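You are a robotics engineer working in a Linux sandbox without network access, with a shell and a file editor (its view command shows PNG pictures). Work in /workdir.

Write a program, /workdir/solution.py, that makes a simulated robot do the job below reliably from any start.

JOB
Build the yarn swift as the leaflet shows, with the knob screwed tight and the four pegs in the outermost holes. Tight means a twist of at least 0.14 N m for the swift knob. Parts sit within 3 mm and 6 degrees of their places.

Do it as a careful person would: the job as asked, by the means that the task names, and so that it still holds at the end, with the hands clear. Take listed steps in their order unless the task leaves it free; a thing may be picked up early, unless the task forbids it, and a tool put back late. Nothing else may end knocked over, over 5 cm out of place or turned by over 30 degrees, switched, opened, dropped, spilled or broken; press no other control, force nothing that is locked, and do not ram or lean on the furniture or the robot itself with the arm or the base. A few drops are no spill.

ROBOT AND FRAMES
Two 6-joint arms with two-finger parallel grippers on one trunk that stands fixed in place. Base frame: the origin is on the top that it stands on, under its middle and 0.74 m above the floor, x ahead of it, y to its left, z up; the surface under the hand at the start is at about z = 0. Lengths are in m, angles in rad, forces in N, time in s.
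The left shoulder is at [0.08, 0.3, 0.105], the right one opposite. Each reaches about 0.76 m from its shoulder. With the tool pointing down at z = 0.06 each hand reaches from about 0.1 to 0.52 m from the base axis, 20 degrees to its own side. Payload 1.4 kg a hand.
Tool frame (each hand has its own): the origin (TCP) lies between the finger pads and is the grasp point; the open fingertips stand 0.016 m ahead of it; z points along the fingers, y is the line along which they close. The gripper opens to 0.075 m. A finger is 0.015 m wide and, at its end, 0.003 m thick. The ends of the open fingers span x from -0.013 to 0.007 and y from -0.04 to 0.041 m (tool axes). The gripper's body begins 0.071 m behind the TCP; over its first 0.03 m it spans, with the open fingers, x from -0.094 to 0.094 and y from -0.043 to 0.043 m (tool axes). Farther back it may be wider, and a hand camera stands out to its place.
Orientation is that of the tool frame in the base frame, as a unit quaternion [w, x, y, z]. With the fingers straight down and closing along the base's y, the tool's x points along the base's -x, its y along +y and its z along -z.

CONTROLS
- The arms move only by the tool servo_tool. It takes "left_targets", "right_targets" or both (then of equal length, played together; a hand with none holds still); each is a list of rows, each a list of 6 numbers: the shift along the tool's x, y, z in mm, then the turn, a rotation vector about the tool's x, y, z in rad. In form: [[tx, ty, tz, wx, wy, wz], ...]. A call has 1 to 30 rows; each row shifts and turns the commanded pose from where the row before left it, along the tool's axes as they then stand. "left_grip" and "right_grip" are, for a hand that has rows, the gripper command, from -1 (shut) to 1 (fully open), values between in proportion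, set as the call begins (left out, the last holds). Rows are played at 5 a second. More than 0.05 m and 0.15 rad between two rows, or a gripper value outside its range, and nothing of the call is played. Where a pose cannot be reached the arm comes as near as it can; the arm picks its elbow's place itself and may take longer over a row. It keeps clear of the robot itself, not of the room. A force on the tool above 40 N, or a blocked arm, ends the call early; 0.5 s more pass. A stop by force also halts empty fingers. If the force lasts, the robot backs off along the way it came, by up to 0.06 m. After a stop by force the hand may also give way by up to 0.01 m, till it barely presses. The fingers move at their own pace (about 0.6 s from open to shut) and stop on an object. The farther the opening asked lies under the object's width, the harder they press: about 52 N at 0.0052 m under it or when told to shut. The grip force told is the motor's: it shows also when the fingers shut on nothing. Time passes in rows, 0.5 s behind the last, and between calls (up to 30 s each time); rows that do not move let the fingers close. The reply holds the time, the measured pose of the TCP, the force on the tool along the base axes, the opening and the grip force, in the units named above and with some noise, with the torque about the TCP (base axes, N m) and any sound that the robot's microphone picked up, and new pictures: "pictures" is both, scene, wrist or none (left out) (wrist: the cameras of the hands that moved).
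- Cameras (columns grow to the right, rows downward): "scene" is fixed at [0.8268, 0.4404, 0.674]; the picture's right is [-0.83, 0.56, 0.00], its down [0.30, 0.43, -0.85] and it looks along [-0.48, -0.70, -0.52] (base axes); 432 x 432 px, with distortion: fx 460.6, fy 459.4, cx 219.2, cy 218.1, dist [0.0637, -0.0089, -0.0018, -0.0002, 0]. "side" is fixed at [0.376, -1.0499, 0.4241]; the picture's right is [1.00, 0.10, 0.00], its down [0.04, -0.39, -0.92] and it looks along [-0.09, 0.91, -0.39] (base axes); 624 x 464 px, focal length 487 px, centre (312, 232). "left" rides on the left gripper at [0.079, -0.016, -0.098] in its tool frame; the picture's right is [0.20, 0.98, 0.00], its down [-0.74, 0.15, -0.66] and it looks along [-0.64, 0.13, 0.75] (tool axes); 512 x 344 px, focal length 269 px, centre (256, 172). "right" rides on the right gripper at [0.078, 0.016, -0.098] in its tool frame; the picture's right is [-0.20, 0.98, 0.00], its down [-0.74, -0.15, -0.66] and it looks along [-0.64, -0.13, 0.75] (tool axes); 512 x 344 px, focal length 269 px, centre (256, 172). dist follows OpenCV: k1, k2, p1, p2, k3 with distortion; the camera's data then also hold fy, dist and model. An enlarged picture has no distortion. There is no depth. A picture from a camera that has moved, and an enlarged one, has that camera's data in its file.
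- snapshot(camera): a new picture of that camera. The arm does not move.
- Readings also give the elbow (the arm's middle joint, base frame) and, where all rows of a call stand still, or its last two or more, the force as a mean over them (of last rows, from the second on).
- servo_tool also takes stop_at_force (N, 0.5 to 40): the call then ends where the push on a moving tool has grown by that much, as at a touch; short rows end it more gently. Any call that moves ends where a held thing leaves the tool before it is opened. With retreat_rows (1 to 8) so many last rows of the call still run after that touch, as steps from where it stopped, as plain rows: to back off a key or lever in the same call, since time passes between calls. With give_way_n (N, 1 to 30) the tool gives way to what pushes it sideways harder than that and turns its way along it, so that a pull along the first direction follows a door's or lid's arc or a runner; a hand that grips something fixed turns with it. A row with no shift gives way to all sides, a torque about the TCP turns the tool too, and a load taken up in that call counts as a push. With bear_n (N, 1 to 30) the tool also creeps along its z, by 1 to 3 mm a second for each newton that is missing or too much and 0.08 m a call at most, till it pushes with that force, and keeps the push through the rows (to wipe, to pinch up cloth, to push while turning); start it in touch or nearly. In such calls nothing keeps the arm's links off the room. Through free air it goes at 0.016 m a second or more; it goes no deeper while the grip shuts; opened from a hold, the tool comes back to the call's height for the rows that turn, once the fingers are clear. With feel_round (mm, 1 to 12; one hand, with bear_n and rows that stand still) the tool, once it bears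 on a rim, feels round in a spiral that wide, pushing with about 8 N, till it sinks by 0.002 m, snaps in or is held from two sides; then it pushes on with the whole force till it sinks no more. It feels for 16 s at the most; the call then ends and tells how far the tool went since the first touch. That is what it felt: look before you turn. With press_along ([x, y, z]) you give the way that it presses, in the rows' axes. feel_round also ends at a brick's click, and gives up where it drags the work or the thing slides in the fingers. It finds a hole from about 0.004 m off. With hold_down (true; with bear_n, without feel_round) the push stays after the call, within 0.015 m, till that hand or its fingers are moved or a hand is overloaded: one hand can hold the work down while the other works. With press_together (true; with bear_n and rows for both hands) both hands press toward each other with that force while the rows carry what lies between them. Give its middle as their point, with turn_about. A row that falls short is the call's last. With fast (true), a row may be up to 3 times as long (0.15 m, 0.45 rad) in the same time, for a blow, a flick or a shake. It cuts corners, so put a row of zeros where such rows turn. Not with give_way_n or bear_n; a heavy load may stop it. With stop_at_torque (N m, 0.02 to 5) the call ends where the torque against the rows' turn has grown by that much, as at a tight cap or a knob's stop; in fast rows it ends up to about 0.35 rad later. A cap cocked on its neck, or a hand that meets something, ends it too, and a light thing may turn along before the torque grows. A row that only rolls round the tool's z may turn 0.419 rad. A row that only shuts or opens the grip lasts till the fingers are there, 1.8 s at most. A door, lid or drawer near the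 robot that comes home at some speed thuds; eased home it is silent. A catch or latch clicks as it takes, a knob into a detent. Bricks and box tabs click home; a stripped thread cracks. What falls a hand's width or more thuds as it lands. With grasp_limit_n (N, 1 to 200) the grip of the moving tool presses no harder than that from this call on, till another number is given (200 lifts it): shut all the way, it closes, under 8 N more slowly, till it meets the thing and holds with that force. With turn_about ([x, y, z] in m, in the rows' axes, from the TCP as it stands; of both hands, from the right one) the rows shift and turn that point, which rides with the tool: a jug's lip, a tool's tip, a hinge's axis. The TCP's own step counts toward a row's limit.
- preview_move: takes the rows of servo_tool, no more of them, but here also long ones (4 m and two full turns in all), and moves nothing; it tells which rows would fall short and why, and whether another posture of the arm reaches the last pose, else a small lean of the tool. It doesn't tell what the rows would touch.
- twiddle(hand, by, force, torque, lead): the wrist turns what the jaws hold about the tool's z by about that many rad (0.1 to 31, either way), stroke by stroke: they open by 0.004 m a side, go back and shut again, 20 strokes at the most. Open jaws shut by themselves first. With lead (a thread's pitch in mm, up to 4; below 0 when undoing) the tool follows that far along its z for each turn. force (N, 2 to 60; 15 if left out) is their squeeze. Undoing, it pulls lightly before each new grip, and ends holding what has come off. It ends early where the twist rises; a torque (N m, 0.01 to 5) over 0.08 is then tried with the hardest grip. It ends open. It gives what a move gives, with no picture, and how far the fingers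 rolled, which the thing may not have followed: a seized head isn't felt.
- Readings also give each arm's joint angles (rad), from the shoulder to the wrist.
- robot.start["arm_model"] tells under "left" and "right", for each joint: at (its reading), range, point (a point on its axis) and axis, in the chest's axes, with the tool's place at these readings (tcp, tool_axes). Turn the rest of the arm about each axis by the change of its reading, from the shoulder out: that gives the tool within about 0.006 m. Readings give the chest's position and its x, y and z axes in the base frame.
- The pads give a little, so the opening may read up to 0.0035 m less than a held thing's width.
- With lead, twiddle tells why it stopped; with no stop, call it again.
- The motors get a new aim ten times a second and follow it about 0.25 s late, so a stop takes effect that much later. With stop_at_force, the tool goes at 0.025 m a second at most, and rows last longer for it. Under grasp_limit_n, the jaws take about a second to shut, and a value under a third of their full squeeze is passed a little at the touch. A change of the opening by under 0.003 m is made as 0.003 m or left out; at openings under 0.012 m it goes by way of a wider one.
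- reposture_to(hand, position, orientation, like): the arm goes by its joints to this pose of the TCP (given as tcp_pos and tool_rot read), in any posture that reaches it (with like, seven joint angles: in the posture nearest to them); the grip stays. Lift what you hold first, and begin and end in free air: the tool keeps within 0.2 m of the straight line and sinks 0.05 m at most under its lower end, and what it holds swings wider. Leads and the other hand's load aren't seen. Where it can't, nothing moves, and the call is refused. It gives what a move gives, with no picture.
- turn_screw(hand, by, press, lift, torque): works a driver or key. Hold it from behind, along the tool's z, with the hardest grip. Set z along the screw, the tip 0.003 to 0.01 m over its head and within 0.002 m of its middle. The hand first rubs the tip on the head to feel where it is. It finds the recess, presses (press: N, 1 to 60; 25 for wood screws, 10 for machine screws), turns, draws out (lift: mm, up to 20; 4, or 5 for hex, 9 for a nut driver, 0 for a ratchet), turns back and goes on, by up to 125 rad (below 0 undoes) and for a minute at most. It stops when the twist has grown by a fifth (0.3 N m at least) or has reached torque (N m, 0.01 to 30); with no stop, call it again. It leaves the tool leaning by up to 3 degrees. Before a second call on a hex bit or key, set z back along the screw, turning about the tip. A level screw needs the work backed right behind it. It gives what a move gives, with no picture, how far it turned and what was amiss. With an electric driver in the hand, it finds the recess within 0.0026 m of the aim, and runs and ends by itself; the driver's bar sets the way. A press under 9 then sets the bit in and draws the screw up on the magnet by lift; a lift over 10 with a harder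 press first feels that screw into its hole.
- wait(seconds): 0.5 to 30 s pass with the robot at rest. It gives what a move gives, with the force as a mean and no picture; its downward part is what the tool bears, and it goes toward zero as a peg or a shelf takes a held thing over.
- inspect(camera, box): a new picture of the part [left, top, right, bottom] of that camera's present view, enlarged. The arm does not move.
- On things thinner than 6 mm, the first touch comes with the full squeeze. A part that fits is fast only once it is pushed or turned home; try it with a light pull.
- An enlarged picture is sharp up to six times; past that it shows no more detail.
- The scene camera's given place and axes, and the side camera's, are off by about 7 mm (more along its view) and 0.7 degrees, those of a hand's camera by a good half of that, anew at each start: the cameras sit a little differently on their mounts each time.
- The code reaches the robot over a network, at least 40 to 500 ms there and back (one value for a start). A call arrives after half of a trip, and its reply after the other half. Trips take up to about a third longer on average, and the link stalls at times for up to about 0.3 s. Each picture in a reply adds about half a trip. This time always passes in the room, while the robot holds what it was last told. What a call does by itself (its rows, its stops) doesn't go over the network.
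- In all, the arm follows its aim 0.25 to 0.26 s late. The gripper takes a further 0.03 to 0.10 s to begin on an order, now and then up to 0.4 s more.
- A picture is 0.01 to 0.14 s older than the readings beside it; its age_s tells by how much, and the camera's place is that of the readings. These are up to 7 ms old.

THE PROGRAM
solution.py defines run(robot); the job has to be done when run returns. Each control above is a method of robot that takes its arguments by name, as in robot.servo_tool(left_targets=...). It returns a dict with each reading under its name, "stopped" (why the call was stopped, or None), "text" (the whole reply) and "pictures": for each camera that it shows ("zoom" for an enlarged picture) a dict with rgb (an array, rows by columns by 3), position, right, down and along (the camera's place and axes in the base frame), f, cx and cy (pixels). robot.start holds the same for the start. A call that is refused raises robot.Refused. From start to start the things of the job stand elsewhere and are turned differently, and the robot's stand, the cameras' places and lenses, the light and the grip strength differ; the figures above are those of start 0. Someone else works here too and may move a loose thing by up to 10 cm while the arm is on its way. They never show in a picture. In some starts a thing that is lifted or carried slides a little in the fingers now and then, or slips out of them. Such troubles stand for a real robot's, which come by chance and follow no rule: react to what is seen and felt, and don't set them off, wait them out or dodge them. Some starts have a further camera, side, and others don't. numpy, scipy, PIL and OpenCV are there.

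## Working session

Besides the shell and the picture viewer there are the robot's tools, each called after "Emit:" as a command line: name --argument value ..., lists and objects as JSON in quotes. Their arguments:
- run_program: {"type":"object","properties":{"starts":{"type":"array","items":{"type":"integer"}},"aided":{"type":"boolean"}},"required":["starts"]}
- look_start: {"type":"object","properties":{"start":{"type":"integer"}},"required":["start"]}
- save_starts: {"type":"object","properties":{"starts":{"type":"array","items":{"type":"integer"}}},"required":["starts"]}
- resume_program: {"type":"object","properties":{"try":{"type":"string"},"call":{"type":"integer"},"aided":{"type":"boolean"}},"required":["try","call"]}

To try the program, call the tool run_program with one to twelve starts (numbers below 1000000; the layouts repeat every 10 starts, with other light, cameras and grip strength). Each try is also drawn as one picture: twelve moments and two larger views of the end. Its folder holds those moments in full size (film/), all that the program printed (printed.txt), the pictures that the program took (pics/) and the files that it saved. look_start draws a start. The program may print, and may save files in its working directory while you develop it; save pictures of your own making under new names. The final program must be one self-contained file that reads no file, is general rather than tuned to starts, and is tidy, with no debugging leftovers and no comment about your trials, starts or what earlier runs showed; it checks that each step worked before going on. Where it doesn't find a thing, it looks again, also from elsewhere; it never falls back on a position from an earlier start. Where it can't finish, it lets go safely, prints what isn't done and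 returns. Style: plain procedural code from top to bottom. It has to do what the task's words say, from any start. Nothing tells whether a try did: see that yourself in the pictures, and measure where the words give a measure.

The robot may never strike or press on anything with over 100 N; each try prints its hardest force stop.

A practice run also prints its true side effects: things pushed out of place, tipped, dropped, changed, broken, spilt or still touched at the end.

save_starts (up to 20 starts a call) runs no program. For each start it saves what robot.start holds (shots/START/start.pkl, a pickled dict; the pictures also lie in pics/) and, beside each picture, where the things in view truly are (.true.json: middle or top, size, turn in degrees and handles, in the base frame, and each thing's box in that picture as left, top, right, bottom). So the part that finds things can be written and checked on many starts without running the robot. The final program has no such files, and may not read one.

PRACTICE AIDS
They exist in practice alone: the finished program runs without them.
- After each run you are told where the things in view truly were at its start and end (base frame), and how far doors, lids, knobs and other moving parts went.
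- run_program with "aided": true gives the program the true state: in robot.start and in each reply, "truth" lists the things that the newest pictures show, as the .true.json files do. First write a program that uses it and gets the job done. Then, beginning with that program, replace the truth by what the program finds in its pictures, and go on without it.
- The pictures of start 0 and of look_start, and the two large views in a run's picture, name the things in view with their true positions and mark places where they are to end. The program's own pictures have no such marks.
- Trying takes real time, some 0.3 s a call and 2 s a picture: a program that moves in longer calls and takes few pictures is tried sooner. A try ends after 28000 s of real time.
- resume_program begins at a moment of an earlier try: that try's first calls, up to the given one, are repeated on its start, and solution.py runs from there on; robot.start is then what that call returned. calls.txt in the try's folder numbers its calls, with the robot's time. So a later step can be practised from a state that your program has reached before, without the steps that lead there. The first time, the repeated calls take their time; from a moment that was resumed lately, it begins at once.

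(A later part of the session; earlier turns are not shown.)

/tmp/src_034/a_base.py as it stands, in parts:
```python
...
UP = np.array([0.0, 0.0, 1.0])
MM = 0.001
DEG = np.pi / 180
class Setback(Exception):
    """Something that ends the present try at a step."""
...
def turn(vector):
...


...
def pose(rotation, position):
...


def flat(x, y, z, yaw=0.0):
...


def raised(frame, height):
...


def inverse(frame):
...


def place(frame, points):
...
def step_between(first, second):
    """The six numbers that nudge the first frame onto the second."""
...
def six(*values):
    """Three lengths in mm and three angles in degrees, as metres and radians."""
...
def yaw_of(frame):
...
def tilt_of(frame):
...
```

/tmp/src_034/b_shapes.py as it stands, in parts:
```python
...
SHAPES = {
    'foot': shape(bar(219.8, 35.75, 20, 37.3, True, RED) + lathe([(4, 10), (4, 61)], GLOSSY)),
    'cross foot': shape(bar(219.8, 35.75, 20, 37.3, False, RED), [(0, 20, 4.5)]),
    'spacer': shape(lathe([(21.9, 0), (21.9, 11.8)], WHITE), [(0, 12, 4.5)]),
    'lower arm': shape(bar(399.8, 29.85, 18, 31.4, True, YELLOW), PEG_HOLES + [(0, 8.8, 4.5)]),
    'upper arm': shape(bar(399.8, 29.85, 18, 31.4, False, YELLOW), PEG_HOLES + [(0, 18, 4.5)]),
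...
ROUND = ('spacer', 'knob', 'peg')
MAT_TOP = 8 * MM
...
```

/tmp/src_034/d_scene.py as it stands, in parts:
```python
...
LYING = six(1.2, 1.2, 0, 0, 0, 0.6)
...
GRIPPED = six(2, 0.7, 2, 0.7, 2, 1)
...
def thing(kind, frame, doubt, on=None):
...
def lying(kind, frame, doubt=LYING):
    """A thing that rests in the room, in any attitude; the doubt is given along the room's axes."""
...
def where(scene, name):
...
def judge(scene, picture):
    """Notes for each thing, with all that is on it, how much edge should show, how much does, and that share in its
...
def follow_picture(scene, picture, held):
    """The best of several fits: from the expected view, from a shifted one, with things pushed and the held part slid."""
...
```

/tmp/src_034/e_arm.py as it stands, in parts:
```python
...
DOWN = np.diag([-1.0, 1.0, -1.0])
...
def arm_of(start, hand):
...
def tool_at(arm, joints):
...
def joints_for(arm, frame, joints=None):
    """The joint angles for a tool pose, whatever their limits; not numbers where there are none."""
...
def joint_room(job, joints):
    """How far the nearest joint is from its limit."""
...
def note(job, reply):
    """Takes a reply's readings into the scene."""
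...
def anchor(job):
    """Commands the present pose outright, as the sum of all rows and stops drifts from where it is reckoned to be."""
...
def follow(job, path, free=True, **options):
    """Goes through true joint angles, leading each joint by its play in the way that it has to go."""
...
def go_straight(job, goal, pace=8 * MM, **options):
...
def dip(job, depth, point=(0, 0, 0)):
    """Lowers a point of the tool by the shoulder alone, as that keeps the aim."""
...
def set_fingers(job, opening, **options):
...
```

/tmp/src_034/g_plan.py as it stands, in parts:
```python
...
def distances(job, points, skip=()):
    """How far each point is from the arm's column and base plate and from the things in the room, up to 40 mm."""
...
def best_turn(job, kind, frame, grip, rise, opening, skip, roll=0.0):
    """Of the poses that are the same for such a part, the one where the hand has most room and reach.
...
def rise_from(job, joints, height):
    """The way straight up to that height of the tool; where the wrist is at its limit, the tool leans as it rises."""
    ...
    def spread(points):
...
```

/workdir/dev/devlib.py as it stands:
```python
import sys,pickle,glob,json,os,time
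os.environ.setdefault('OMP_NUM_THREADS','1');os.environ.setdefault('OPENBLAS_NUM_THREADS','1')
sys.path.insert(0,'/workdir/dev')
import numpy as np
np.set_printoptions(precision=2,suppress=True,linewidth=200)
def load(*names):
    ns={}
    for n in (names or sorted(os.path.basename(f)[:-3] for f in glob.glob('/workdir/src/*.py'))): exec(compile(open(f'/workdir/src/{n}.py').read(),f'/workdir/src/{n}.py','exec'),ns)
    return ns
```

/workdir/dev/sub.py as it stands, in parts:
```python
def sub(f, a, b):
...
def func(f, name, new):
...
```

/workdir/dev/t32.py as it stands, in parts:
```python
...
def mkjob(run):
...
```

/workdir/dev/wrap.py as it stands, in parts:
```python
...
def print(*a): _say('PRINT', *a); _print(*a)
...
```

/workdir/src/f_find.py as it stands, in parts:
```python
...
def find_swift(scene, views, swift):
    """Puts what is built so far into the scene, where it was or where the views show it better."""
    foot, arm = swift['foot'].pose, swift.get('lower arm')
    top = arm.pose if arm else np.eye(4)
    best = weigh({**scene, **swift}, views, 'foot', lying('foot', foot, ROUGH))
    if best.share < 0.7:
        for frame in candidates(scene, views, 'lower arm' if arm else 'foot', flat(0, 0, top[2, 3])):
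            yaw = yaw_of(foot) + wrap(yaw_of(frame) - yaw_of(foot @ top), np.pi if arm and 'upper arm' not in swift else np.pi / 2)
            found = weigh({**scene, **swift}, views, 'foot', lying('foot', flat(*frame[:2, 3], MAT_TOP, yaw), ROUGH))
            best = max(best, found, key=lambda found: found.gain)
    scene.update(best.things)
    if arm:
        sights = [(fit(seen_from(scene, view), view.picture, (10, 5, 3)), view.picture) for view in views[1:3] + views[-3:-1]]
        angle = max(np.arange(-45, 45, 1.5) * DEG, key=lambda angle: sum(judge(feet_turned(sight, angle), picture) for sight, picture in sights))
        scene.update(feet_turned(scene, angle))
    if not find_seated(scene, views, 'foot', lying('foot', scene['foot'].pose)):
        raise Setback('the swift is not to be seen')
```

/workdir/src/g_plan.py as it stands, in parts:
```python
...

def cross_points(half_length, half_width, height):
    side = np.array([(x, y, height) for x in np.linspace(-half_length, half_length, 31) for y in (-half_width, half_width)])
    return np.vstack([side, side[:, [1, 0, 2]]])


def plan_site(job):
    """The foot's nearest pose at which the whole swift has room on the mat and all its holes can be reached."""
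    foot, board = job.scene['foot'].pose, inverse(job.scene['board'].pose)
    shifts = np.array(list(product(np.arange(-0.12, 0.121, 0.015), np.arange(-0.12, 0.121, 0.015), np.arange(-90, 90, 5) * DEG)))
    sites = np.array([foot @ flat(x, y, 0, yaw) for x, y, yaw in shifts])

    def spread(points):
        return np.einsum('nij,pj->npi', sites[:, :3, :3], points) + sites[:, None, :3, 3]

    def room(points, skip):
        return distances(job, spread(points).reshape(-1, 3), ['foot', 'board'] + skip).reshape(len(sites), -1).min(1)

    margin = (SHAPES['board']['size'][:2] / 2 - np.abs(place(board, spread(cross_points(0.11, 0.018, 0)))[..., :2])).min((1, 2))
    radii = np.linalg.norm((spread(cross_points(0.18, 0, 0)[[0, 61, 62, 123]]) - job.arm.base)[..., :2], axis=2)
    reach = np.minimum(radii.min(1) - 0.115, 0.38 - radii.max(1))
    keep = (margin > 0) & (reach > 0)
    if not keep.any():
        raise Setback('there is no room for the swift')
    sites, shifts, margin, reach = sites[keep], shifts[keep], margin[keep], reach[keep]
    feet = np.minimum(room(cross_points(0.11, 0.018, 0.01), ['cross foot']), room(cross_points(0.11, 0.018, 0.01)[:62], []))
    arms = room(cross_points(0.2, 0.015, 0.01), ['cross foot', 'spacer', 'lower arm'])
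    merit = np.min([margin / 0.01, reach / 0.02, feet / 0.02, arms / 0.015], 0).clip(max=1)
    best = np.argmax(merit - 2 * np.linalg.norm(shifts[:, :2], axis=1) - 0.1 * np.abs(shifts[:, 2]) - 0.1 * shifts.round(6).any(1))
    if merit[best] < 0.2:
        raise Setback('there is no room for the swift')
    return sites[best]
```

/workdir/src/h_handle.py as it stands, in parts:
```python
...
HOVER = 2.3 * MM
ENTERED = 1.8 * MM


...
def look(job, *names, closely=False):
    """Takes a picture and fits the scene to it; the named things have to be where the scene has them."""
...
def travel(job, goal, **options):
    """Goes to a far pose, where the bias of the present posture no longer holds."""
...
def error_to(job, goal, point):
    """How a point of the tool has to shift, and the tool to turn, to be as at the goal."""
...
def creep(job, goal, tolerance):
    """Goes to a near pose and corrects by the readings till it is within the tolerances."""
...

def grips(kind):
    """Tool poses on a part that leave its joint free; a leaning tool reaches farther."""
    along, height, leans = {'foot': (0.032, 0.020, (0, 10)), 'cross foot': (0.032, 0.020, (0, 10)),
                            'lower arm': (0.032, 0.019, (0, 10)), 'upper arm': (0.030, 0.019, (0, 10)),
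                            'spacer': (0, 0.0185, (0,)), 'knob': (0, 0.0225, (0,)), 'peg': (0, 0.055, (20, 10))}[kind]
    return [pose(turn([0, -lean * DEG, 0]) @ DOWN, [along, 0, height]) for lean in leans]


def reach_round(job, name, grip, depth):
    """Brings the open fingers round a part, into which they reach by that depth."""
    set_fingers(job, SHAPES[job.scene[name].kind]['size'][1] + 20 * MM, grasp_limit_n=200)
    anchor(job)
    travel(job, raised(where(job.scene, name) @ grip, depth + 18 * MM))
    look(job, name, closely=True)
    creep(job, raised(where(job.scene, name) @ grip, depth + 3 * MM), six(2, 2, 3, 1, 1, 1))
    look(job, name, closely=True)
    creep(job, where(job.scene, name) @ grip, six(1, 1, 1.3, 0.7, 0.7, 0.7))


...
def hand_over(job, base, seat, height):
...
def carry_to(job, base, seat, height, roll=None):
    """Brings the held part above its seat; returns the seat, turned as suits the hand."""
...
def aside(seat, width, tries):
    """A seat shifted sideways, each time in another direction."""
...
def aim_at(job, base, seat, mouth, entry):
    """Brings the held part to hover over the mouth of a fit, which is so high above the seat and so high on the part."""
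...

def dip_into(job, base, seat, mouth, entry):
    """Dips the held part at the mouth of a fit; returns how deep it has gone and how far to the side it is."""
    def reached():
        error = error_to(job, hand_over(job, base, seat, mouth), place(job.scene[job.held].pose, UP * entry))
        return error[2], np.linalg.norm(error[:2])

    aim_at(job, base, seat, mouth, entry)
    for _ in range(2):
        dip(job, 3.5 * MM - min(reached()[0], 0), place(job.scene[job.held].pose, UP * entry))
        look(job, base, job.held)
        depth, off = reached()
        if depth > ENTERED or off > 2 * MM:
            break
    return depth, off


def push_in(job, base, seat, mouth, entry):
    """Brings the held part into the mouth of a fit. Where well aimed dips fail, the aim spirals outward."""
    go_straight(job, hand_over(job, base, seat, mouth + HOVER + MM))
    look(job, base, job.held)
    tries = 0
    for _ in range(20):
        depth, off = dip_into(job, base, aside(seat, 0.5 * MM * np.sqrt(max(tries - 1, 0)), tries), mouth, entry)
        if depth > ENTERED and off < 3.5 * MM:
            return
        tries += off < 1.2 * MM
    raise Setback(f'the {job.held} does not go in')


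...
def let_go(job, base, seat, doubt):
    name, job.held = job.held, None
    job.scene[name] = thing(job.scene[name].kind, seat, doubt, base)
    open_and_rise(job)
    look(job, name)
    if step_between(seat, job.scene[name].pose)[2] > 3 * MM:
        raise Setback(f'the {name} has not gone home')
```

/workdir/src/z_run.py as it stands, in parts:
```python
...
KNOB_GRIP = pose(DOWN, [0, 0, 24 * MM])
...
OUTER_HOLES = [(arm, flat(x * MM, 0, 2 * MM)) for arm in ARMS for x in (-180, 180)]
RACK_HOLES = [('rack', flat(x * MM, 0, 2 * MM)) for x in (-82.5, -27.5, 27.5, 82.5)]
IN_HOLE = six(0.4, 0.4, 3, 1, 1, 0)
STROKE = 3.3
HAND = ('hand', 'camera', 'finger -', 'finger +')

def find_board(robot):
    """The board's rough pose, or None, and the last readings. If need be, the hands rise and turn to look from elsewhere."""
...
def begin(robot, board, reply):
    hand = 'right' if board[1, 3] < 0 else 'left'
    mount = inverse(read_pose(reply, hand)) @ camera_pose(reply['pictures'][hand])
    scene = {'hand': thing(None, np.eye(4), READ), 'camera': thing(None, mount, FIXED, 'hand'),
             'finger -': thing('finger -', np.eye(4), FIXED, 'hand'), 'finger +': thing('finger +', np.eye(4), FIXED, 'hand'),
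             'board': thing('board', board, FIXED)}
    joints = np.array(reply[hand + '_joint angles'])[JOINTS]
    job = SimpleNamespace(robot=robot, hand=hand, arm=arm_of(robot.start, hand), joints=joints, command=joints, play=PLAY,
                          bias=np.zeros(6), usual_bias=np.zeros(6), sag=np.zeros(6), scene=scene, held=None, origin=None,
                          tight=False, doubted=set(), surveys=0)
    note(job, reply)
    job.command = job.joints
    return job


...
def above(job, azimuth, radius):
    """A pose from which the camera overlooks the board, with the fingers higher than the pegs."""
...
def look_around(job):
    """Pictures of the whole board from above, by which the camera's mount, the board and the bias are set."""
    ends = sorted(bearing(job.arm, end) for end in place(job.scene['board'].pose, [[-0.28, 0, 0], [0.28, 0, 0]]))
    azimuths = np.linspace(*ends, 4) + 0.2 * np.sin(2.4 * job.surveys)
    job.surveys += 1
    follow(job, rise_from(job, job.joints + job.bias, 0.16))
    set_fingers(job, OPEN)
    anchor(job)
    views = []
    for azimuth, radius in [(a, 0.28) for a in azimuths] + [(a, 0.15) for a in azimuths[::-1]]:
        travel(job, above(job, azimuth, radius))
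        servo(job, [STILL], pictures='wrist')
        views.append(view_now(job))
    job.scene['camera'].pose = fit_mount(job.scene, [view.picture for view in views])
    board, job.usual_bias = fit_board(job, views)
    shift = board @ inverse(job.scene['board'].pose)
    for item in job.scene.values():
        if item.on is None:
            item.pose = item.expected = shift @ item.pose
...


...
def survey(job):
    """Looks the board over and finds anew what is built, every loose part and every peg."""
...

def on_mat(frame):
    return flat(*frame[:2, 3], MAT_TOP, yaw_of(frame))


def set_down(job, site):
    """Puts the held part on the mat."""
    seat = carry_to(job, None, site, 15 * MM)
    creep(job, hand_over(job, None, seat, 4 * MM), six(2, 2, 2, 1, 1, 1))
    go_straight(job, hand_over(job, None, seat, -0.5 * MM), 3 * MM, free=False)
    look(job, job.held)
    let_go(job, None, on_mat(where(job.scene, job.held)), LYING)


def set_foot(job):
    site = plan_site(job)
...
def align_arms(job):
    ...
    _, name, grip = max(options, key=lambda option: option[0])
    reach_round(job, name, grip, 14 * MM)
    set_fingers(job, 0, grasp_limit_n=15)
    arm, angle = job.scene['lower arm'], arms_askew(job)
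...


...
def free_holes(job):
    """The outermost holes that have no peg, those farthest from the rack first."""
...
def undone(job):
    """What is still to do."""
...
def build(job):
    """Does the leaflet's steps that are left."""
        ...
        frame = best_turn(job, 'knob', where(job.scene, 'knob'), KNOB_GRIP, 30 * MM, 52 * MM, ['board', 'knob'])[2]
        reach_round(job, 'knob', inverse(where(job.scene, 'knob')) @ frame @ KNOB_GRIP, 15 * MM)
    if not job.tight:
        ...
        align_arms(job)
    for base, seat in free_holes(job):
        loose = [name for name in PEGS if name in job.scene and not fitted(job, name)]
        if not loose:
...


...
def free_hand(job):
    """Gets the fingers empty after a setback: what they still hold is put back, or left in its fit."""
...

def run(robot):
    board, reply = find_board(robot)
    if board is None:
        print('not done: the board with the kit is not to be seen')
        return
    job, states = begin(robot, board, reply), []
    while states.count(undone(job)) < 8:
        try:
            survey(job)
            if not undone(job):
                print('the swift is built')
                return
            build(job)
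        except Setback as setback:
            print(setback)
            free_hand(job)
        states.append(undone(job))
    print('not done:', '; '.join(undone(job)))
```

```bash
cd /workdir && cat > dev/t34.py <<'EOF'
import sys, pickle, glob; sys.path.insert(0,'/workdir/dev')
from ov import *
np.set_printoptions(precision=1,suppress=True,linewidth=200,sign=' ',floatmode='fixed')
def pegmiss(sc,held):
    best=None
    for arm,seat in OUTER_HOLES:
        m=step_between(where(sc,arm)@seat,where(sc,held))
        if best is None or np.linalg.norm(m[:3])<np.linalg.norm(best[:3]): best=m
    return best[:3]*1000
for d in sorted(glob.glob('runs/034_start'+sys.argv[1])):
    st, LOG, calls = pickle.load(open(d+'/log.pkl','rb')); arm=arm_of(st,'right')
    for i,L in enumerate(LOG):
        if not (L['held'] or '').startswith('peg') or not L['tag'].startswith(('dip_into','lower')) : continue
        a=pegmiss(L['scene'],L['held'])
        if np.linalg.norm(a)>40: continue
        P=LOG[i-1]
        sc={n:copy(it) for n,it in P['scene'].items()}
        sc['hand'].pose=sc['hand'].expected=tool_at(arm,L['joints']+P['bias'])
        sc['lower arm'].doubt=six(0.4,0.4,1,1.5,1.5,4)
        f=follow_picture(sc,L['picture'],L['held'])
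        tt=[t['tilt'] for t in L['truth'] if t['name']=='swift arm']
        print(d[-2:],i,L['tag'][:8],'stiff',a,'%.1f'%(tilt_of(L['scene']['lower arm'].pose)/DEG),'loose',pegmiss(f,L['held']),'%.1f'%(tilt_of(f['lower arm'].pose)/DEG),tt[:1],round(judge(f,L['picture'])-judge(L['scene'],L['picture'])))
EOF
timeout 550 python dev/t34.py '2[3457]'
```

```text
23 110 dip_into stiff [ 0.7 -1.1 14.4] 0.2 loose [  0.0   0.6  14.4] 0.9 [0] 3
23 111 dip_into stiff [ 1.7 -2.1 11.7] 0.3 loose [  0.2   0.5  14.0] 1.9 [0] 59
23 112 lower<se stiff [-0.7  0.8  7.7] 0.1 loose [-0.7  0.9  7.7] 0.3 [0] -1
23 113 lower<se stiff [-0.1  0.4  1.7] 0.0 loose [-0.1  0.5  1.8] 0.2 [0] -13
23 122 dip_into stiff [-0.2 -0.4 10.4] 0.0 loose [-0.2 -0.4 10.4] 0.1 [0] 0
23 123 lower<se stiff [ 0.2  0.2  0.7] 0.0 loose [ 0.1  0.2  0.8] 0.1 [0] 11
23 132 dip_into stiff [ 0.4 -0.6 10.1] 0.1 loose [ 0.2 -0.8 10.4] 0.3 [0] 2
23 133 lower<se stiff [-0.3  0.8 10.0] 0.1 loose [-0.4  0.5 10.3] 0.4 [0] -5
23 134 lower<se stiff [-0.6  0.6  0.1] 0.1 loose [-0.7  0.2  0.5] 0.5 [0] -17
23 145 dip_into stiff [-1.0  0.4 14.7] 0.0 loose [-1.0  0.4 14.8] 0.2 [0] 10
23 146 dip_into stiff [-0.6  0.3 10.2] 0.1 loose [-0.6  0.2  9.9] 0.5 [0] -19
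23 147 lower<se stiff [-0.3  0.3 11.4] 0.1 loose [-0.3  0.3 11.4] 0.2 [0] 1
23 148 lower<se stiff [ 0.1  0.1  3.7] 0.1 loose [ 0.1  0.2  3.8] 0.4 [0] 13
23 149 lower<se stiff [-0.6  0.3  0.5] 0.1 loose [-0.6  0.3  0.6] 0.4 [0] -17
24 120 dip_into stiff [-0.7  0.2 13.4] 0.1 loose [-0.7  0.4 13.9] 0.4 [0] 36
24 121 lower<se stiff [-0.8 -0.0 12.7] 0.1 loose [-0.8  0.4 13.3] 0.4 [0] 24
24 122 lower<se stiff [ 0.3  0.5  4.8] 0.1 loose [ 0.2  0.8  5.2] 0.3 [0] -17
24 123 lower<se stiff [ 0.2  0.7  3.8] 0.1 loose [ 0.2  1.0  4.1] 0.3 [0] 0
24 139 dip_into stiff [-0.5 -0.3 14.4] 0.0 loose [-0.6 -0.3 14.5] 0.2 [0] 0
24 140 dip_into stiff [-1.1 -0.3 11.3] 0.0 loose [-1.1 -0.3 11.4] 0.1 [0] 0
24 141 lower<se stiff [-0.2  0.2 11.4] 0.0 loose [-0.2  0.2 11.4] 0.1 [0] 0
24 142 lower<se stiff [-1.0  0.2  2.9] 0.0 loose [-1.0  0.2  2.9] 0.1 [0] 0
24 143 lower<se stiff [-0.7 -0.0  0.7] 0.1 loose [-0.7 -0.0  0.9] 0.3 [0] -10
24 153 dip_into stiff [-0.4 -0.8 11.5] 0.0 loose [-0.4 -0.9 11.6] 0.2 [0] 8
24 154 lower<se stiff [  0.1   0.3  11.5] 0.0 loose [-0.0  0.2 11.6] 0.2 [0] -4
24 155 lower<se stiff [-0.7 -0.2  2.4] 0.1 loose [-0.8 -0.3  2.5] 0.2 [0] -1
24 156 lower<se stiff [-0.5 -0.3  0.7] 0.1 loose [-0.6 -0.6  1.0] 0.4 [0] 13
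24 165 dip_into stiff [-0.5 -0.3 13.1] 0.0 loose [-0.5 -0.3 13.1] 0.0 [0] 0
24 166 lower<se stiff [-0.2 -0.2  6.9] 0.0 loose [-0.2 -0.2  6.9] 0.0 [0] 0
24 167 lower<se stiff [-0.3  0.2  0.2] 0.0 loose [-0.3  0.2  0.2] 0.1 [0] 0
25 109 dip_into stiff [ 1.7 -1.8 14.1] 0.3 loose [ 1.1 -0.6 16.0] 1.7 [0] -69
25 110 lower<se stiff [-0.6  1.0 11.1] 0.0 loose [-0.6  1.0 11.1] 0.1 [0] 5
25 111 lower<se stiff [-0.3  0.7  4.6] 0.0 loose [-0.3  0.8  4.7] 0.2 [0] -27
25 112 lower<se stiff [ 0.0  0.1  0.4] 0.1 loose [-0.0  0.2  0.6] 0.3 [0] -21
25 125 dip_into stiff [-0.3 -0.3 14.1] 0.0 loose [-0.5 -0.3 13.8] 0.1 [0] -26
25 126 lower<se stiff [-0.6 -0.4  5.2] 0.0 loose [-0.6 -0.5  5.2] 0.0 [0] 0
25 127 lower<se stiff [ 0.6 -0.2 -0.3] 0.0 loose [ 0.6 -0.2 -0.3] 0.1 [0] -12
25 138 dip_into stiff [  1.7   1.2  14.4] 0.5 loose [  1.1   0.2  16.4] 1.5 [1] 127
25 139 dip_into stiff [ 2.6  3.9  8.3] 0.2 loose [  1.2   0.5  16.0] 3.0 [3] 610
25 202 dip_into stiff [ 0.4 -0.9 11.1] 0.1 loose [ 0.3 -1.0 11.2] 0.1 [0] -8
25 203 lower<se stiff [-0.1  0.3 11.2] 0.0 loose [-0.1  0.3 11.2] 0.1 [0] -2
25 204 lower<se stiff [-0.6  0.0  4.0] 0.1 loose [-0.7 -0.0  4.1] 0.1 [0] 10
25 205 lower<se stiff [-0.5 -0.4 -0.3] 0.3 loose [-0.7 -0.8  0.3] 0.6 [1] -15
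25 213 dip_into stiff [-0.8  0.7 12.5] 0.0 loose [-0.8  0.7 12.5] 0.1 [0] 7
25 214 lower<se stiff [-0.8 -0.0  3.7] 0.0 loose [-0.8 -0.0  3.7] 0.2 [0] 0
25 215 lower<se stiff [-0.5  0.0  0.2] 0.1 loose [-0.5  0.1  0.6] 0.7 [0] 0
27 113 dip_into stiff [  0.6   0.5  11.9] 0.0 loose [  0.3   0.6  11.3] 0.2 [0] -12
27 114 lower<se stiff [-0.0 -0.4 11.9] 0.0 loose [-0.1 -0.3 11.6] 0.1 [0] 0
27 115 lower<se stiff [ 0.1 -0.2  3.5] 0.0 loose [-0.0 -0.1  3.1] 0.2 [0] 1
27 116 lower<se stiff [ 0.2 -0.0 -0.0] 0.0 loose [ 0.1  0.0 -0.1] 0.1 [0] 0
27 124 dip_into stiff [-0.6  0.9 15.0] 0.0 loose [-0.6  0.9 15.1] 0.2 [0] 10
27 125 dip_into stiff [-0.7  0.6 14.9] 0.0 loose [-0.8  0.6 15.0] 0.2 [0] -19
27 128 dip_into stiff [ 1.4 -0.4 16.5] 0.0 loose [ 1.4 -0.4 16.6] 0.1 [0] 0
27 129 dip_into stiff [ 1.6 -0.2 16.7] 0.0 loose [ 1.6 -0.2 16.8] 0.1 [0] 0
27 133 dip_into stiff [-0.7  0.8 15.2] 0.0 loose [-0.7  0.8 15.3] 0.2 [0] 0
27 134 dip_into stiff [-0.6  0.3 14.5] 0.0 loose [-0.6  0.3 14.5] 0.2 [0] 0
27 136 dip_into stiff [-0.7 -0.9 15.3] 0.0 loose [-0.7 -0.9 15.3] 0.1 [0] 0
27 137 dip_into stiff [-0.5 -1.0 14.8] 0.0 loose [-0.5 -1.0 14.9] 0.1 [0] 0
27 139 dip_into stiff [-0.4  0.2 14.5] 0.0 loose [-0.4  0.2 14.5] 0.1 [0] 0
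27 140 dip_into stiff [-0.2  0.2 14.2] 0.0 loose [-0.2  0.3 14.3] 0.1 [0] -10
27 141 lower<se stiff [-0.5  0.1  4.4] 0.0 loose [-0.5  0.1  4.4] 0.1 [0] 0
27 142 lower<se stiff [ 0.3  0.0  0.4] 0.0 loose [ 0.3  0.1  0.5] 0.1 [0] 6
27 150 dip_into stiff [ 0.4 -0.5 10.4] 0.0 loose [ 0.3 -0.5 10.1] 0.2 [0] 1
27 151 lower<se stiff [  0.2   0.3  10.9] 0.0 loose [  0.1   0.4  10.5] 0.2 [0] 1
27 152 lower<se stiff [ 0.1 -0.2  2.1] 0.0 loose [ 0.0 -0.1  1.8] 0.2 [0] 1
27 153 lower<se stiff [-0.1 -0.0  0.7] 0.0 loose [-0.2  0.0  0.3] 0.2 [0] 1
27 166 dip_into stiff [-0.8  0.6 14.5] 0.1 loose [-0.9  0.6 14.6] 0.3 [0] 1
27 167 dip_into stiff [ 0.1 -0.1 11.8] 0.2 loose [-0.9  0.6 14.6] 1.4 [2] 88
27 168 lower<se stiff [-0.1  0.7 10.8] 0.0 loose [-0.1  0.7 10.7] 0.1 [0] 0
27 169 lower<se stiff [-0.2  0.9  4.4] 0.0 loose [-0.2  0.9  4.4] 0.0 [0] 0
27 170 lower<se stiff [ 0.2  0.2  1.3] 0.0 loose [ 0.2  0.2  1.3] 0.0 [0] 0
```

```bash
cd /workdir && cat dev/sub.py && cat > /tmp/e1.py <<'EOF'
import sys; sys.path.insert(0,'/workdir/dev')
from sub import *
func('h_handle','grips','''def grips(kind):
    """Tool poses on a part that leave its joint free; a leaning tool reaches farther."""
    along, height, leans, _ = GRIPS[kind]
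    return [pose(turn([0, -lean * DEG, 0]) @ DOWN, [along, 0, height]) for lean in leans]


def odd_grips(kind):
    """Tool poses that reach a part in tight places, each with its cost: nearer to a bar's end, or leaning about the tips."""
    along, height, _, _ = GRIPS[kind]
    found = []
    for farther, lean in product((0,) if kind in ROUND else (0, 0.03, 0.06), np.arange(-30, 21, 10) * DEG):
        tips = pose(turn([0, -lean, 0]) @ DOWN, [along + farther, 0, height - 16 * MM + 5 * MM * abs(np.sin(lean))])
        found.append((3 * farther + 0.2 * abs(lean), tips @ flat(0, 0, -16 * MM)))
    return found
''')
sub('h_handle','''ENTERED = 1.8 * MM
''','''# The usual grip on each part: how far along it, how high, the tool's leans, and how deep the fingers reach round it.
GRIPS = {'foot': (0.032, 0.020, (0, 10), 0.016), 'cross foot': (0.032, 0.020, (0, 10), 0.016),
         'lower arm': (0.032, 0.019, (0, 10), 0.016), 'upper arm': (0.030, 0.019, (0, 10), 0.016),
         'spacer': (0, 0.0185, (0,), 0.009), 'knob': (0, 0.0225, (0,), 0.016), 'peg': (0, 0.055, (20, 10), 0.053)}
''')
func('h_handle','reach_round','''def reach_round(job, name, grip, gap=20 * MM):
    """Brings the fingers round a part, open by that much more than its width."""
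    kind = job.scene[name].kind
    set_fingers(job, SHAPES[kind]['size'][1] + gap, grasp_limit_n=200)
    anchor(job)
    travel(job, raised(where(job.scene, name) @ grip, GRIPS[kind][3] + 18 * MM))
    look(job, name, closely=True)
    creep(job, raised(where(job.scene, name) @ grip, GRIPS[kind][3] + 3 * MM), six(2, 2, 3, 1, 1, 1))
    look(job, name, closely=True)
    creep(job, where(job.scene, name) @ grip, six(1, 1, 1.3, 0.7, 0.7, 0.7))
''')
func('h_handle','pick','''def take(job, name, frame, grip, gap):
    """Grips a part, which is taken to lie at that pose, and lifts it a little."""
    kind = job.scene[name].kind
    job.origin, job.scene[name] = job.scene[name], lying(kind, frame)
    reach_round(job, name, grip, gap)
    set_fingers(job, 0)
    look(job, name)
    job.held, job.scene[name] = name, thing(kind, inverse(job.scene['hand'].pose) @ where(job.scene, name), GRIPPED, 'hand')
    go_straight(job, raised(job.scene['hand'].pose, (28 if kind == 'peg' else 22) * MM))
    look(job, name)


def try_grip(job, name, frame, grip, gap, roll=0.0):
    kind = job.scene[name].kind
    return best_turn(job, kind, frame, grip, 30 * MM, SHAPES[kind]['size'][1] + gap, ['board', name], roll)


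def ease_of(job, name, frame):
    """The merit of the best usual grip on a part at that pose."""
    return max(try_grip(job, name, frame, grip, 20 * MM)[0] for grip in grips(job.scene[name].kind))


def fetch(job, name):
    """Moves a part to the nearest free spot where the usual grip reaches it."""
    options = [(try_grip(job, name, where(job.scene, name), grip, 12 * MM), cost, grip) for cost, grip in odd_grips(name)]
    (merit, _, frame), _, grip = max(options, key=lambda option: min(option[0][0], 0.7) - option[1])
    if merit < -0.1:
        raise Setback(f'the {name} cannot be reached')
    for spot in free_spots(job, name, frame):
        if try_grip(job, name, spot, grip, 14 * MM)[0] > 0.3 and ease_of(job, name, spot) > 0.5:
            take(job, name, frame, grip, 12 * MM)
            set_down(job, spot)
            return
    raise Setback(f'there is no better spot for the {name}')


def pick(job, name, goal):
    """Takes a part in a grip that also suits its goal."""
    kind, options = job.scene[name].kind, []
    if kind != 'peg' and ease_of(job, name, where(job.scene, name)) < 0.05:
        fetch(job, name)
    for grip in grips(kind):
        placing, roll, _ = try_grip(job, name, goal, grip, 12 * MM)
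        taking, _, frame = try_grip(job, name, where(job.scene, name), grip, 20 * MM, roll)
        options.append((min(taking, placing, 0.7), frame, grip))
    merit, frame, grip = max(options, key=lambda option: option[0])
    if merit < -0.1:
        raise Setback(f'the {name} cannot be reached')
    take(job, name, frame, grip, 20 * MM)
''')
func('h_handle','dip_into','''def dip_into(job, base, seat, mouth, entry):
    """Dips the held part at the mouth of a fit; returns whether it has gone in and how far to the side it is."""
    def reached():
        error = error_to(job, hand_over(job, base, seat, mouth), place(job.scene[job.held].pose, UP * entry))
        return error[2], np.linalg.norm(error[:2])

    aim_at(job, base, seat, mouth, entry)
    for _ in range(2):
        dip(job, 3.5 * MM - min(reached()[0], 0), place(job.scene[job.held].pose, UP * entry))
        look(job, base, job.held)
        depth, off = reached()
        on_chamfer = job.scene[job.held].kind == 'peg' and depth > 0.3 * MM and off < 1.5 * MM
        entered = on_chamfer or depth > 1.8 * MM and off < 3.5 * MM
        if entered or off > 2 * MM:
            break
    return entered, off
''')
sub('h_handle','''        depth, off = dip_into(job, base, aside(seat, 0.5 * MM * np.sqrt(max(tries - 1, 0)), tries), mouth, entry)
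        if depth > ENTERED and off < 3.5 * MM:
''','''        entered, off = dip_into(job, base, aside(seat, 0.5 * MM * np.sqrt(max(tries - 1, 0)), tries), mouth, entry)
        if entered:
''')
sub('g_plan','''def cross_points(''','''def mat_margin(job, points):
    """How far each point lies within the board's outline."""
    return (SHAPES['board']['size'][:2] / 2 - np.abs(place(inverse(job.scene['board'].pose), points))[..., :2]).min(-1)


def free_spots(job, name, frame):
    """The poses to which a part could be shifted on the mat, clear of all other things, the nearest first."""
    for x, y in sorted(product(np.arange(-0.15, 0.151, 0.015), repeat=2), key=np.linalg.norm):
        spot = flat(x, y, 0) @ frame
        points = place(spot, SHAPES[name]['point'])
        if mat_margin(job, points).min() > 5 * MM and distances(job, points, ['board', name]).min() > 15 * MM:
            yield spot


def cross_points(''')
sub('g_plan',"foot, board = job.scene['foot'].pose, inverse(job.scene['board'].pose)","foot = job.scene['foot'].pose")
sub('g_plan',"margin = (SHAPES['board']['size'][:2] / 2 - np.abs(place(board, spread(cross_points(0.11, 0.018, 0)))[..., :2])).min((1, 2))","margin = mat_margin(job, spread(cross_points(0.11, 0.018, 0))).min(1)")
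sub('z_run','''def on_mat(frame):
    return flat(*frame[:2, 3], MAT_TOP, yaw_of(frame))


def set_down(job, site):
    """Puts the held part on the mat."""
    seat = carry_to(job, None, site, 15 * MM)
    creep(job, hand_over(job, None, seat, 4 * MM), six(2, 2, 2, 1, 1, 1))
    go_straight(job, hand_over(job, None, seat, -0.5 * MM), 3 * MM, free=False)
    look(job, job.held)
    let_go(job, None, on_mat(where(job.scene, job.held)), LYING)


''','')
open('/workdir/src/h_handle.py','a').write('''''')
sub('h_handle','''        raise Setback(f'the {name} has not gone home')
''','''        raise Setback(f'the {name} has not gone home')


def on_mat(frame):
    return flat(*frame[:2, 3], MAT_TOP, yaw_of(frame))


def set_down(job, site):
    """Puts the held part on the mat."""
    seat = carry_to(job, None, site, 15 * MM)
    creep(job, hand_over(job, None, seat, 4 * MM), six(2, 2, 2, 1, 1, 1))
    go_straight(job, hand_over(job, None, seat, -0.5 * MM), 3 * MM, free=False)
    look(job, job.held)
    let_go(job, None, on_mat(where(job.scene, job.held)), LYING)
''')
func('z_run','above','''def above(job, azimuth, radius, roll):
    """A pose from which the camera overlooks the board, with the fingers higher than the pegs."""
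    tool = pose(turn([0, -5 * DEG, 0]) @ DOWN @ turn(UP * roll), [radius, 0, 0])
    return pose(np.eye(3), job.arm.base) @ flat(0, 0, 0.168, azimuth) @ tool
''')
sub('z_run','''    views = []
    for azimuth, radius in [(a, 0.28) for a in azimuths] + [(a, 0.15) for a in azimuths[::-1]]:
        travel(job, above(job, azimuth, radius))
''','''    far, near = [(azimuth, 0.28, 0) for azimuth in azimuths], [(azimuth, 0.15, 0) for azimuth in azimuths[::-1]]
    sideways = [(azimuths.mean(), 0.16, roll) for roll in (-1.2, 1.2)]
    views = []
    for viewpoint in far + near + sideways:
        travel(job, above(job, *viewpoint))
''')
sub('f_find','views[1:3] + views[-3:-1]','views[1:3] + views[5:7]')
sub('z_run',"    reach_round(job, name, grip, 14 * MM)\n","    reach_round(job, name, grip)\n")
sub('z_run'," @ frame @ KNOB_GRIP, 15 * MM)"," @ frame @ KNOB_GRIP)")
sub('z_run',"""    note(job, reply)
    job.command = job.joints
    return job""","""    note(job, reply)
    return job""")
sub('z_run',"IN_HOLE = six(0.4, 0.4, 3, 1, 1, 0)\n","IN_HOLE = six(0.4, 0.4, 3, 1, 1, 0)\nROCKING = six(0.4, 0.4, 1, 1.2, 1.2, 4)\n")
sub('z_run',"    for base, seat in free_holes(job):\n","    job.scene['lower arm'].doubt = ROCKING\n    for base, seat in free_holes(job):\n")
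func('z_run','run','''def run(robot):
    board, reply = find_board(robot)
    if board is None:
        print('not done: the board with the kit is not to be seen')
        return
    job, states, built = begin(robot, board, reply), [], False
    while not built and states.count(undone(job)) < 8:
        try:
            survey(job)
            built = not undone(job)
            if not built:
                build(job)
        except (Setback, robot.Refused) as setback:
            print(setback)
            free_hand(job)
        states.append(undone(job))
    print('the swift is built' if built else 'not done: ' + '; '.join(undone(job) or ['the last check']))
    try:
        follow(job, rise_from(job, job.joints + job.bias, 0.28))
    except Setback as setback:
        print(setback)
''')
EOF
python /tmp/e1.py && ./mk.sh && cat > dev/t35.py <<'EOF'
import sys; sys.path.insert(0,'/workdir/dev')
from t32 import *
import time
for run in ('034_start19','034_start17'):
    job=mkjob(run)
    print(run,{n:round(ease_of(job,n,where(job.scene,n)),2) for n in job.scene if n not in HAND+('board','rack')})
    for roll in (-1.2,1.2):
        j=joints_for(job.arm,above(job,0,0.16,roll)); print(j,joint_room(job,j))
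    P=rise_from(job,j,0.28); print(P[-1],tool_at(job.arm,P[-1])[:3,3],joint_room(job,P[-1]))
EOF
python dev/t35.py
```

```text
def sub(f, a, b):
    f = '/workdir/src/' + f + '.py'
    s=open(f).read(); assert s.count(a)==1, (f, a, s.count(a)); open(f,'w').write(s.replace(a,b))
def func(f, name, new):
    import re
    f = '/workdir/src/' + f + '.py'
    s=open(f).read()
    m=re.search(r'^def '+name+r'\(.*?(?=^\S|\Z)', s[:], re.S|re.M)
    start=m.start(); rest=s[start:]; n=re.search(r'\n\n\n(?=\S)|\n*\Z', rest)
    open(f,'w').write(s[:start]+new.strip('\n')+rest[n.start():])
034_start19 {'lower arm': 1, 'upper arm': 1, 'foot': 1, 'cross foot': 1, 'knob': np.float64(0.77), 'spacer': 1, 'peg 1': 1, 'peg 2': 1, 'peg 3': 1, 'peg 4': 1}
[ 0.249 -0.406  1.971  1.492  1.592 -0.952] 0.05424322481194847
[-0.249 -0.407  1.971  1.492  1.549  0.952] 0.054131593165997624
[-0.249 -0.678  1.7    1.492  1.549  0.952] [ 0.217 -0.299  0.281] 0.054131593165997624
034_start17 {'lower arm': 1, 'upper arm': 1, 'foot': 1, 'cross foot': 1, 'knob': np.float64(0.78), 'spacer': 1, 'peg 1': 1, 'peg 2': 1, 'peg 3': 1, 'peg 4': 1}
[ 0.249 -0.407  1.972  1.491  1.592 -0.952] 0.07121350449937913
[-0.249 -0.407  1.972  1.491  1.549  0.952] 0.07123635987536092
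[-0.249 -0.678  1.701  1.491  1.549  0.952] [ 0.217 -0.299  0.281] 0.07123635987536092
```

```bash
cd /workdir && cat > dev/exp22.py <<'EOF'

_first_survey = survey
def survey(job):
    _first_survey(job)
    if job.surveys == 1:
        y0 = job.scene['board'].pose[1, 3]
        for name, x, y in (('knob', 0.138, y0 + 0.105), ('spacer', 0.145, y0 - 0.085)):
            spot = flat(x, y, MAT_TOP)
            cost, grip = max(odd_grips(name), key=lambda o: try_grip(job, name, spot, o[1], 14 * MM)[0])
            m, roll, _ = try_grip(job, name, spot, grip, 14 * MM)
            m2, _, frame = try_grip(job, name, where(job.scene, name), grip, 14 * MM, roll)
            print(name, m, m2, cost)
            if min(m, m2) > 0:
                take(job, name, frame, grip, 14 * MM)
                set_down(job, spot)
        _first_survey(job)
EOF
cat src/*.py dev/exp22.py dev/wrap.py > solution.py
```

```text
(no output)
```

Emit:
run_program --starts '[17,19]' --aided true

```text
start 17: the program ran to its end; ended at 798 s after 273 calls; force stops 0; side effects: none; picture: runs/035_start17/film.png
truly, at the start (base frame, m): swift foot middle [0.233, -0.3, 0.038], turned 90.0 degrees; cross foot middle [0.258, -0.54, 0.018], turned 180.0 degrees; nylon spacer middle [0.178, -0.465, 0.014], turned -90.0 degrees; swift arm middle [0.363, -0.285, 0.017], turned 90.0 degrees; swift arm middle [0.426, -0.285, 0.017], turned 90.0 degrees; yarn peg middle [0.388, -0.025, 0.056], turned -90.0 degrees; yarn peg middle [0.333, -0.025, 0.056], turned -90.0 degrees; yarn peg middle [0.278, -0.025, 0.056], turned -90.0 degrees; yarn peg middle [0.223, -0.025, 0.056], turned -90.0 degrees; swift knob middle [0.208, -0.125, 0.02], turned -90.0 degrees; swift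 parts board middle [0.288, -0.3, 0.013], turned 90.0 degrees
truly, at the end (base frame, m): swift foot middle [0.233, -0.3, 0.038], turned 90.0 degrees; cross foot middle [0.258, -0.54, 0.018], turned 180.0 degrees; nylon spacer middle [0.152, -0.386, 0.014], turned -165.0 degrees; swift arm middle [0.363, -0.285, 0.017], turned 90.0 degrees; swift arm middle [0.426, -0.285, 0.017], turned 90.0 degrees; yarn peg middle [0.388, -0.025, 0.056], turned -90.0 degrees; yarn peg middle [0.333, -0.025, 0.056], turned -90.0 degrees; yarn peg middle [0.278, -0.025, 0.056], turned -90.0 degrees; yarn peg middle [0.223, -0.025, 0.056], turned -90.0 degrees; swift knob middle [0.144, -0.196, 0.02], turned -75.0 degrees; swift parts board middle [0.288, -0.3, 0.013], turned 90.0 degrees; yarn swift leaflet middle [-0.137, -0.278, 0.133], turned 82.0 degrees
knob 1 1 0.10471975511965977
spacer 0.9433314650500665 1 0.10471975511965977
there is no room for the swift
there is no room for the swift
there is no room for the swift
there is no room for the swift
there is no room for the swift
there is no room for the swift
there is no room for the swift
there is no room for the swift
not done: the cross foot is not on the swift; the spacer is not on the swift; the lower arm is not on the swift; the upper arm is not on the swift; the knob is not on the swift; the peg 1 is not on the swift; the peg 2 is not on the swift; the peg 3 is not on the swift; the peg 4 is not on the swift; the knob is not tight

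start 19: the program ran to its end; ended at 760 s after 274 calls; force stops 0; side effects: none; picture: runs/035_start19/film.png
truly, at the start (base frame, m): swift foot middle [0.233, -0.35, 0.038], turned 90.0 degrees; cross foot middle [0.258, -0.59, 0.018], turned -180.0 degrees; nylon spacer middle [0.178, -0.515, 0.014], turned -90.0 degrees; swift arm middle [0.363, -0.335, 0.017], turned 90.0 degrees; swift arm middle [0.426, -0.335, 0.017], turned 90.0 degrees; yarn peg middle [0.388, -0.075, 0.056], turned -90.0 degrees; yarn peg middle [0.333, -0.075, 0.056], turned -90.0 degrees; yarn peg middle [0.278, -0.075, 0.056], turned -90.0 degrees; yarn peg middle [0.223, -0.075, 0.056], turned -90.0 degrees; swift knob middle [0.208, -0.175, 0.02], turned -90.0 degrees; swift parts board middle [0.288, -0.35, 0.013], turned 90.0 degrees
truly, at the end (base frame, m): swift foot middle [0.233, -0.35, 0.038], turned 90.0 degrees; cross foot middle [0.258, -0.59, 0.018], turned -180.0 degrees; nylon spacer middle [0.151, -0.437, 0.014], turned -165.0 degrees; swift arm middle [0.363, -0.335, 0.017], turned 90.0 degrees; swift arm middle [0.426, -0.335, 0.017], turned 90.0 degrees; yarn peg middle [0.388, -0.075, 0.056], turned -90.0 degrees; yarn peg middle [0.333, -0.075, 0.056], turned -90.0 degrees; yarn peg middle [0.278, -0.075, 0.056], turned -90.0 degrees; yarn peg middle [0.223, -0.075, 0.056], turned -90.0 degrees; swift knob middle [0.143, -0.245, 0.02], turned -60.0 degrees; swift parts board middle [0.288, -0.35, 0.013], turned 90.0 degrees; yarn swift leaflet middle [-0.139, -0.279, 0.133], turned 88.0 degrees
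knob 0.43442101292461566 1 0.10471975511965977
spacer 1 1 0.10471975511965977
there is no room for the swift
there is no room for the swift
there is no room for the swift
there is no room for the swift
there is no room for the swift
there is no room for the swift
there is no room for the swift
there is no room for the swift
not done: the cross foot is not on the swift; the spacer is not on the swift; the lower arm is not on the swift; the upper arm is not on the swift; the knob is not on the swift; the peg 1 is not on the swift; the peg 2 is not on the swift; the peg 3 is not on the swift; the peg 4 is not on the swift; the knob is not tight
```

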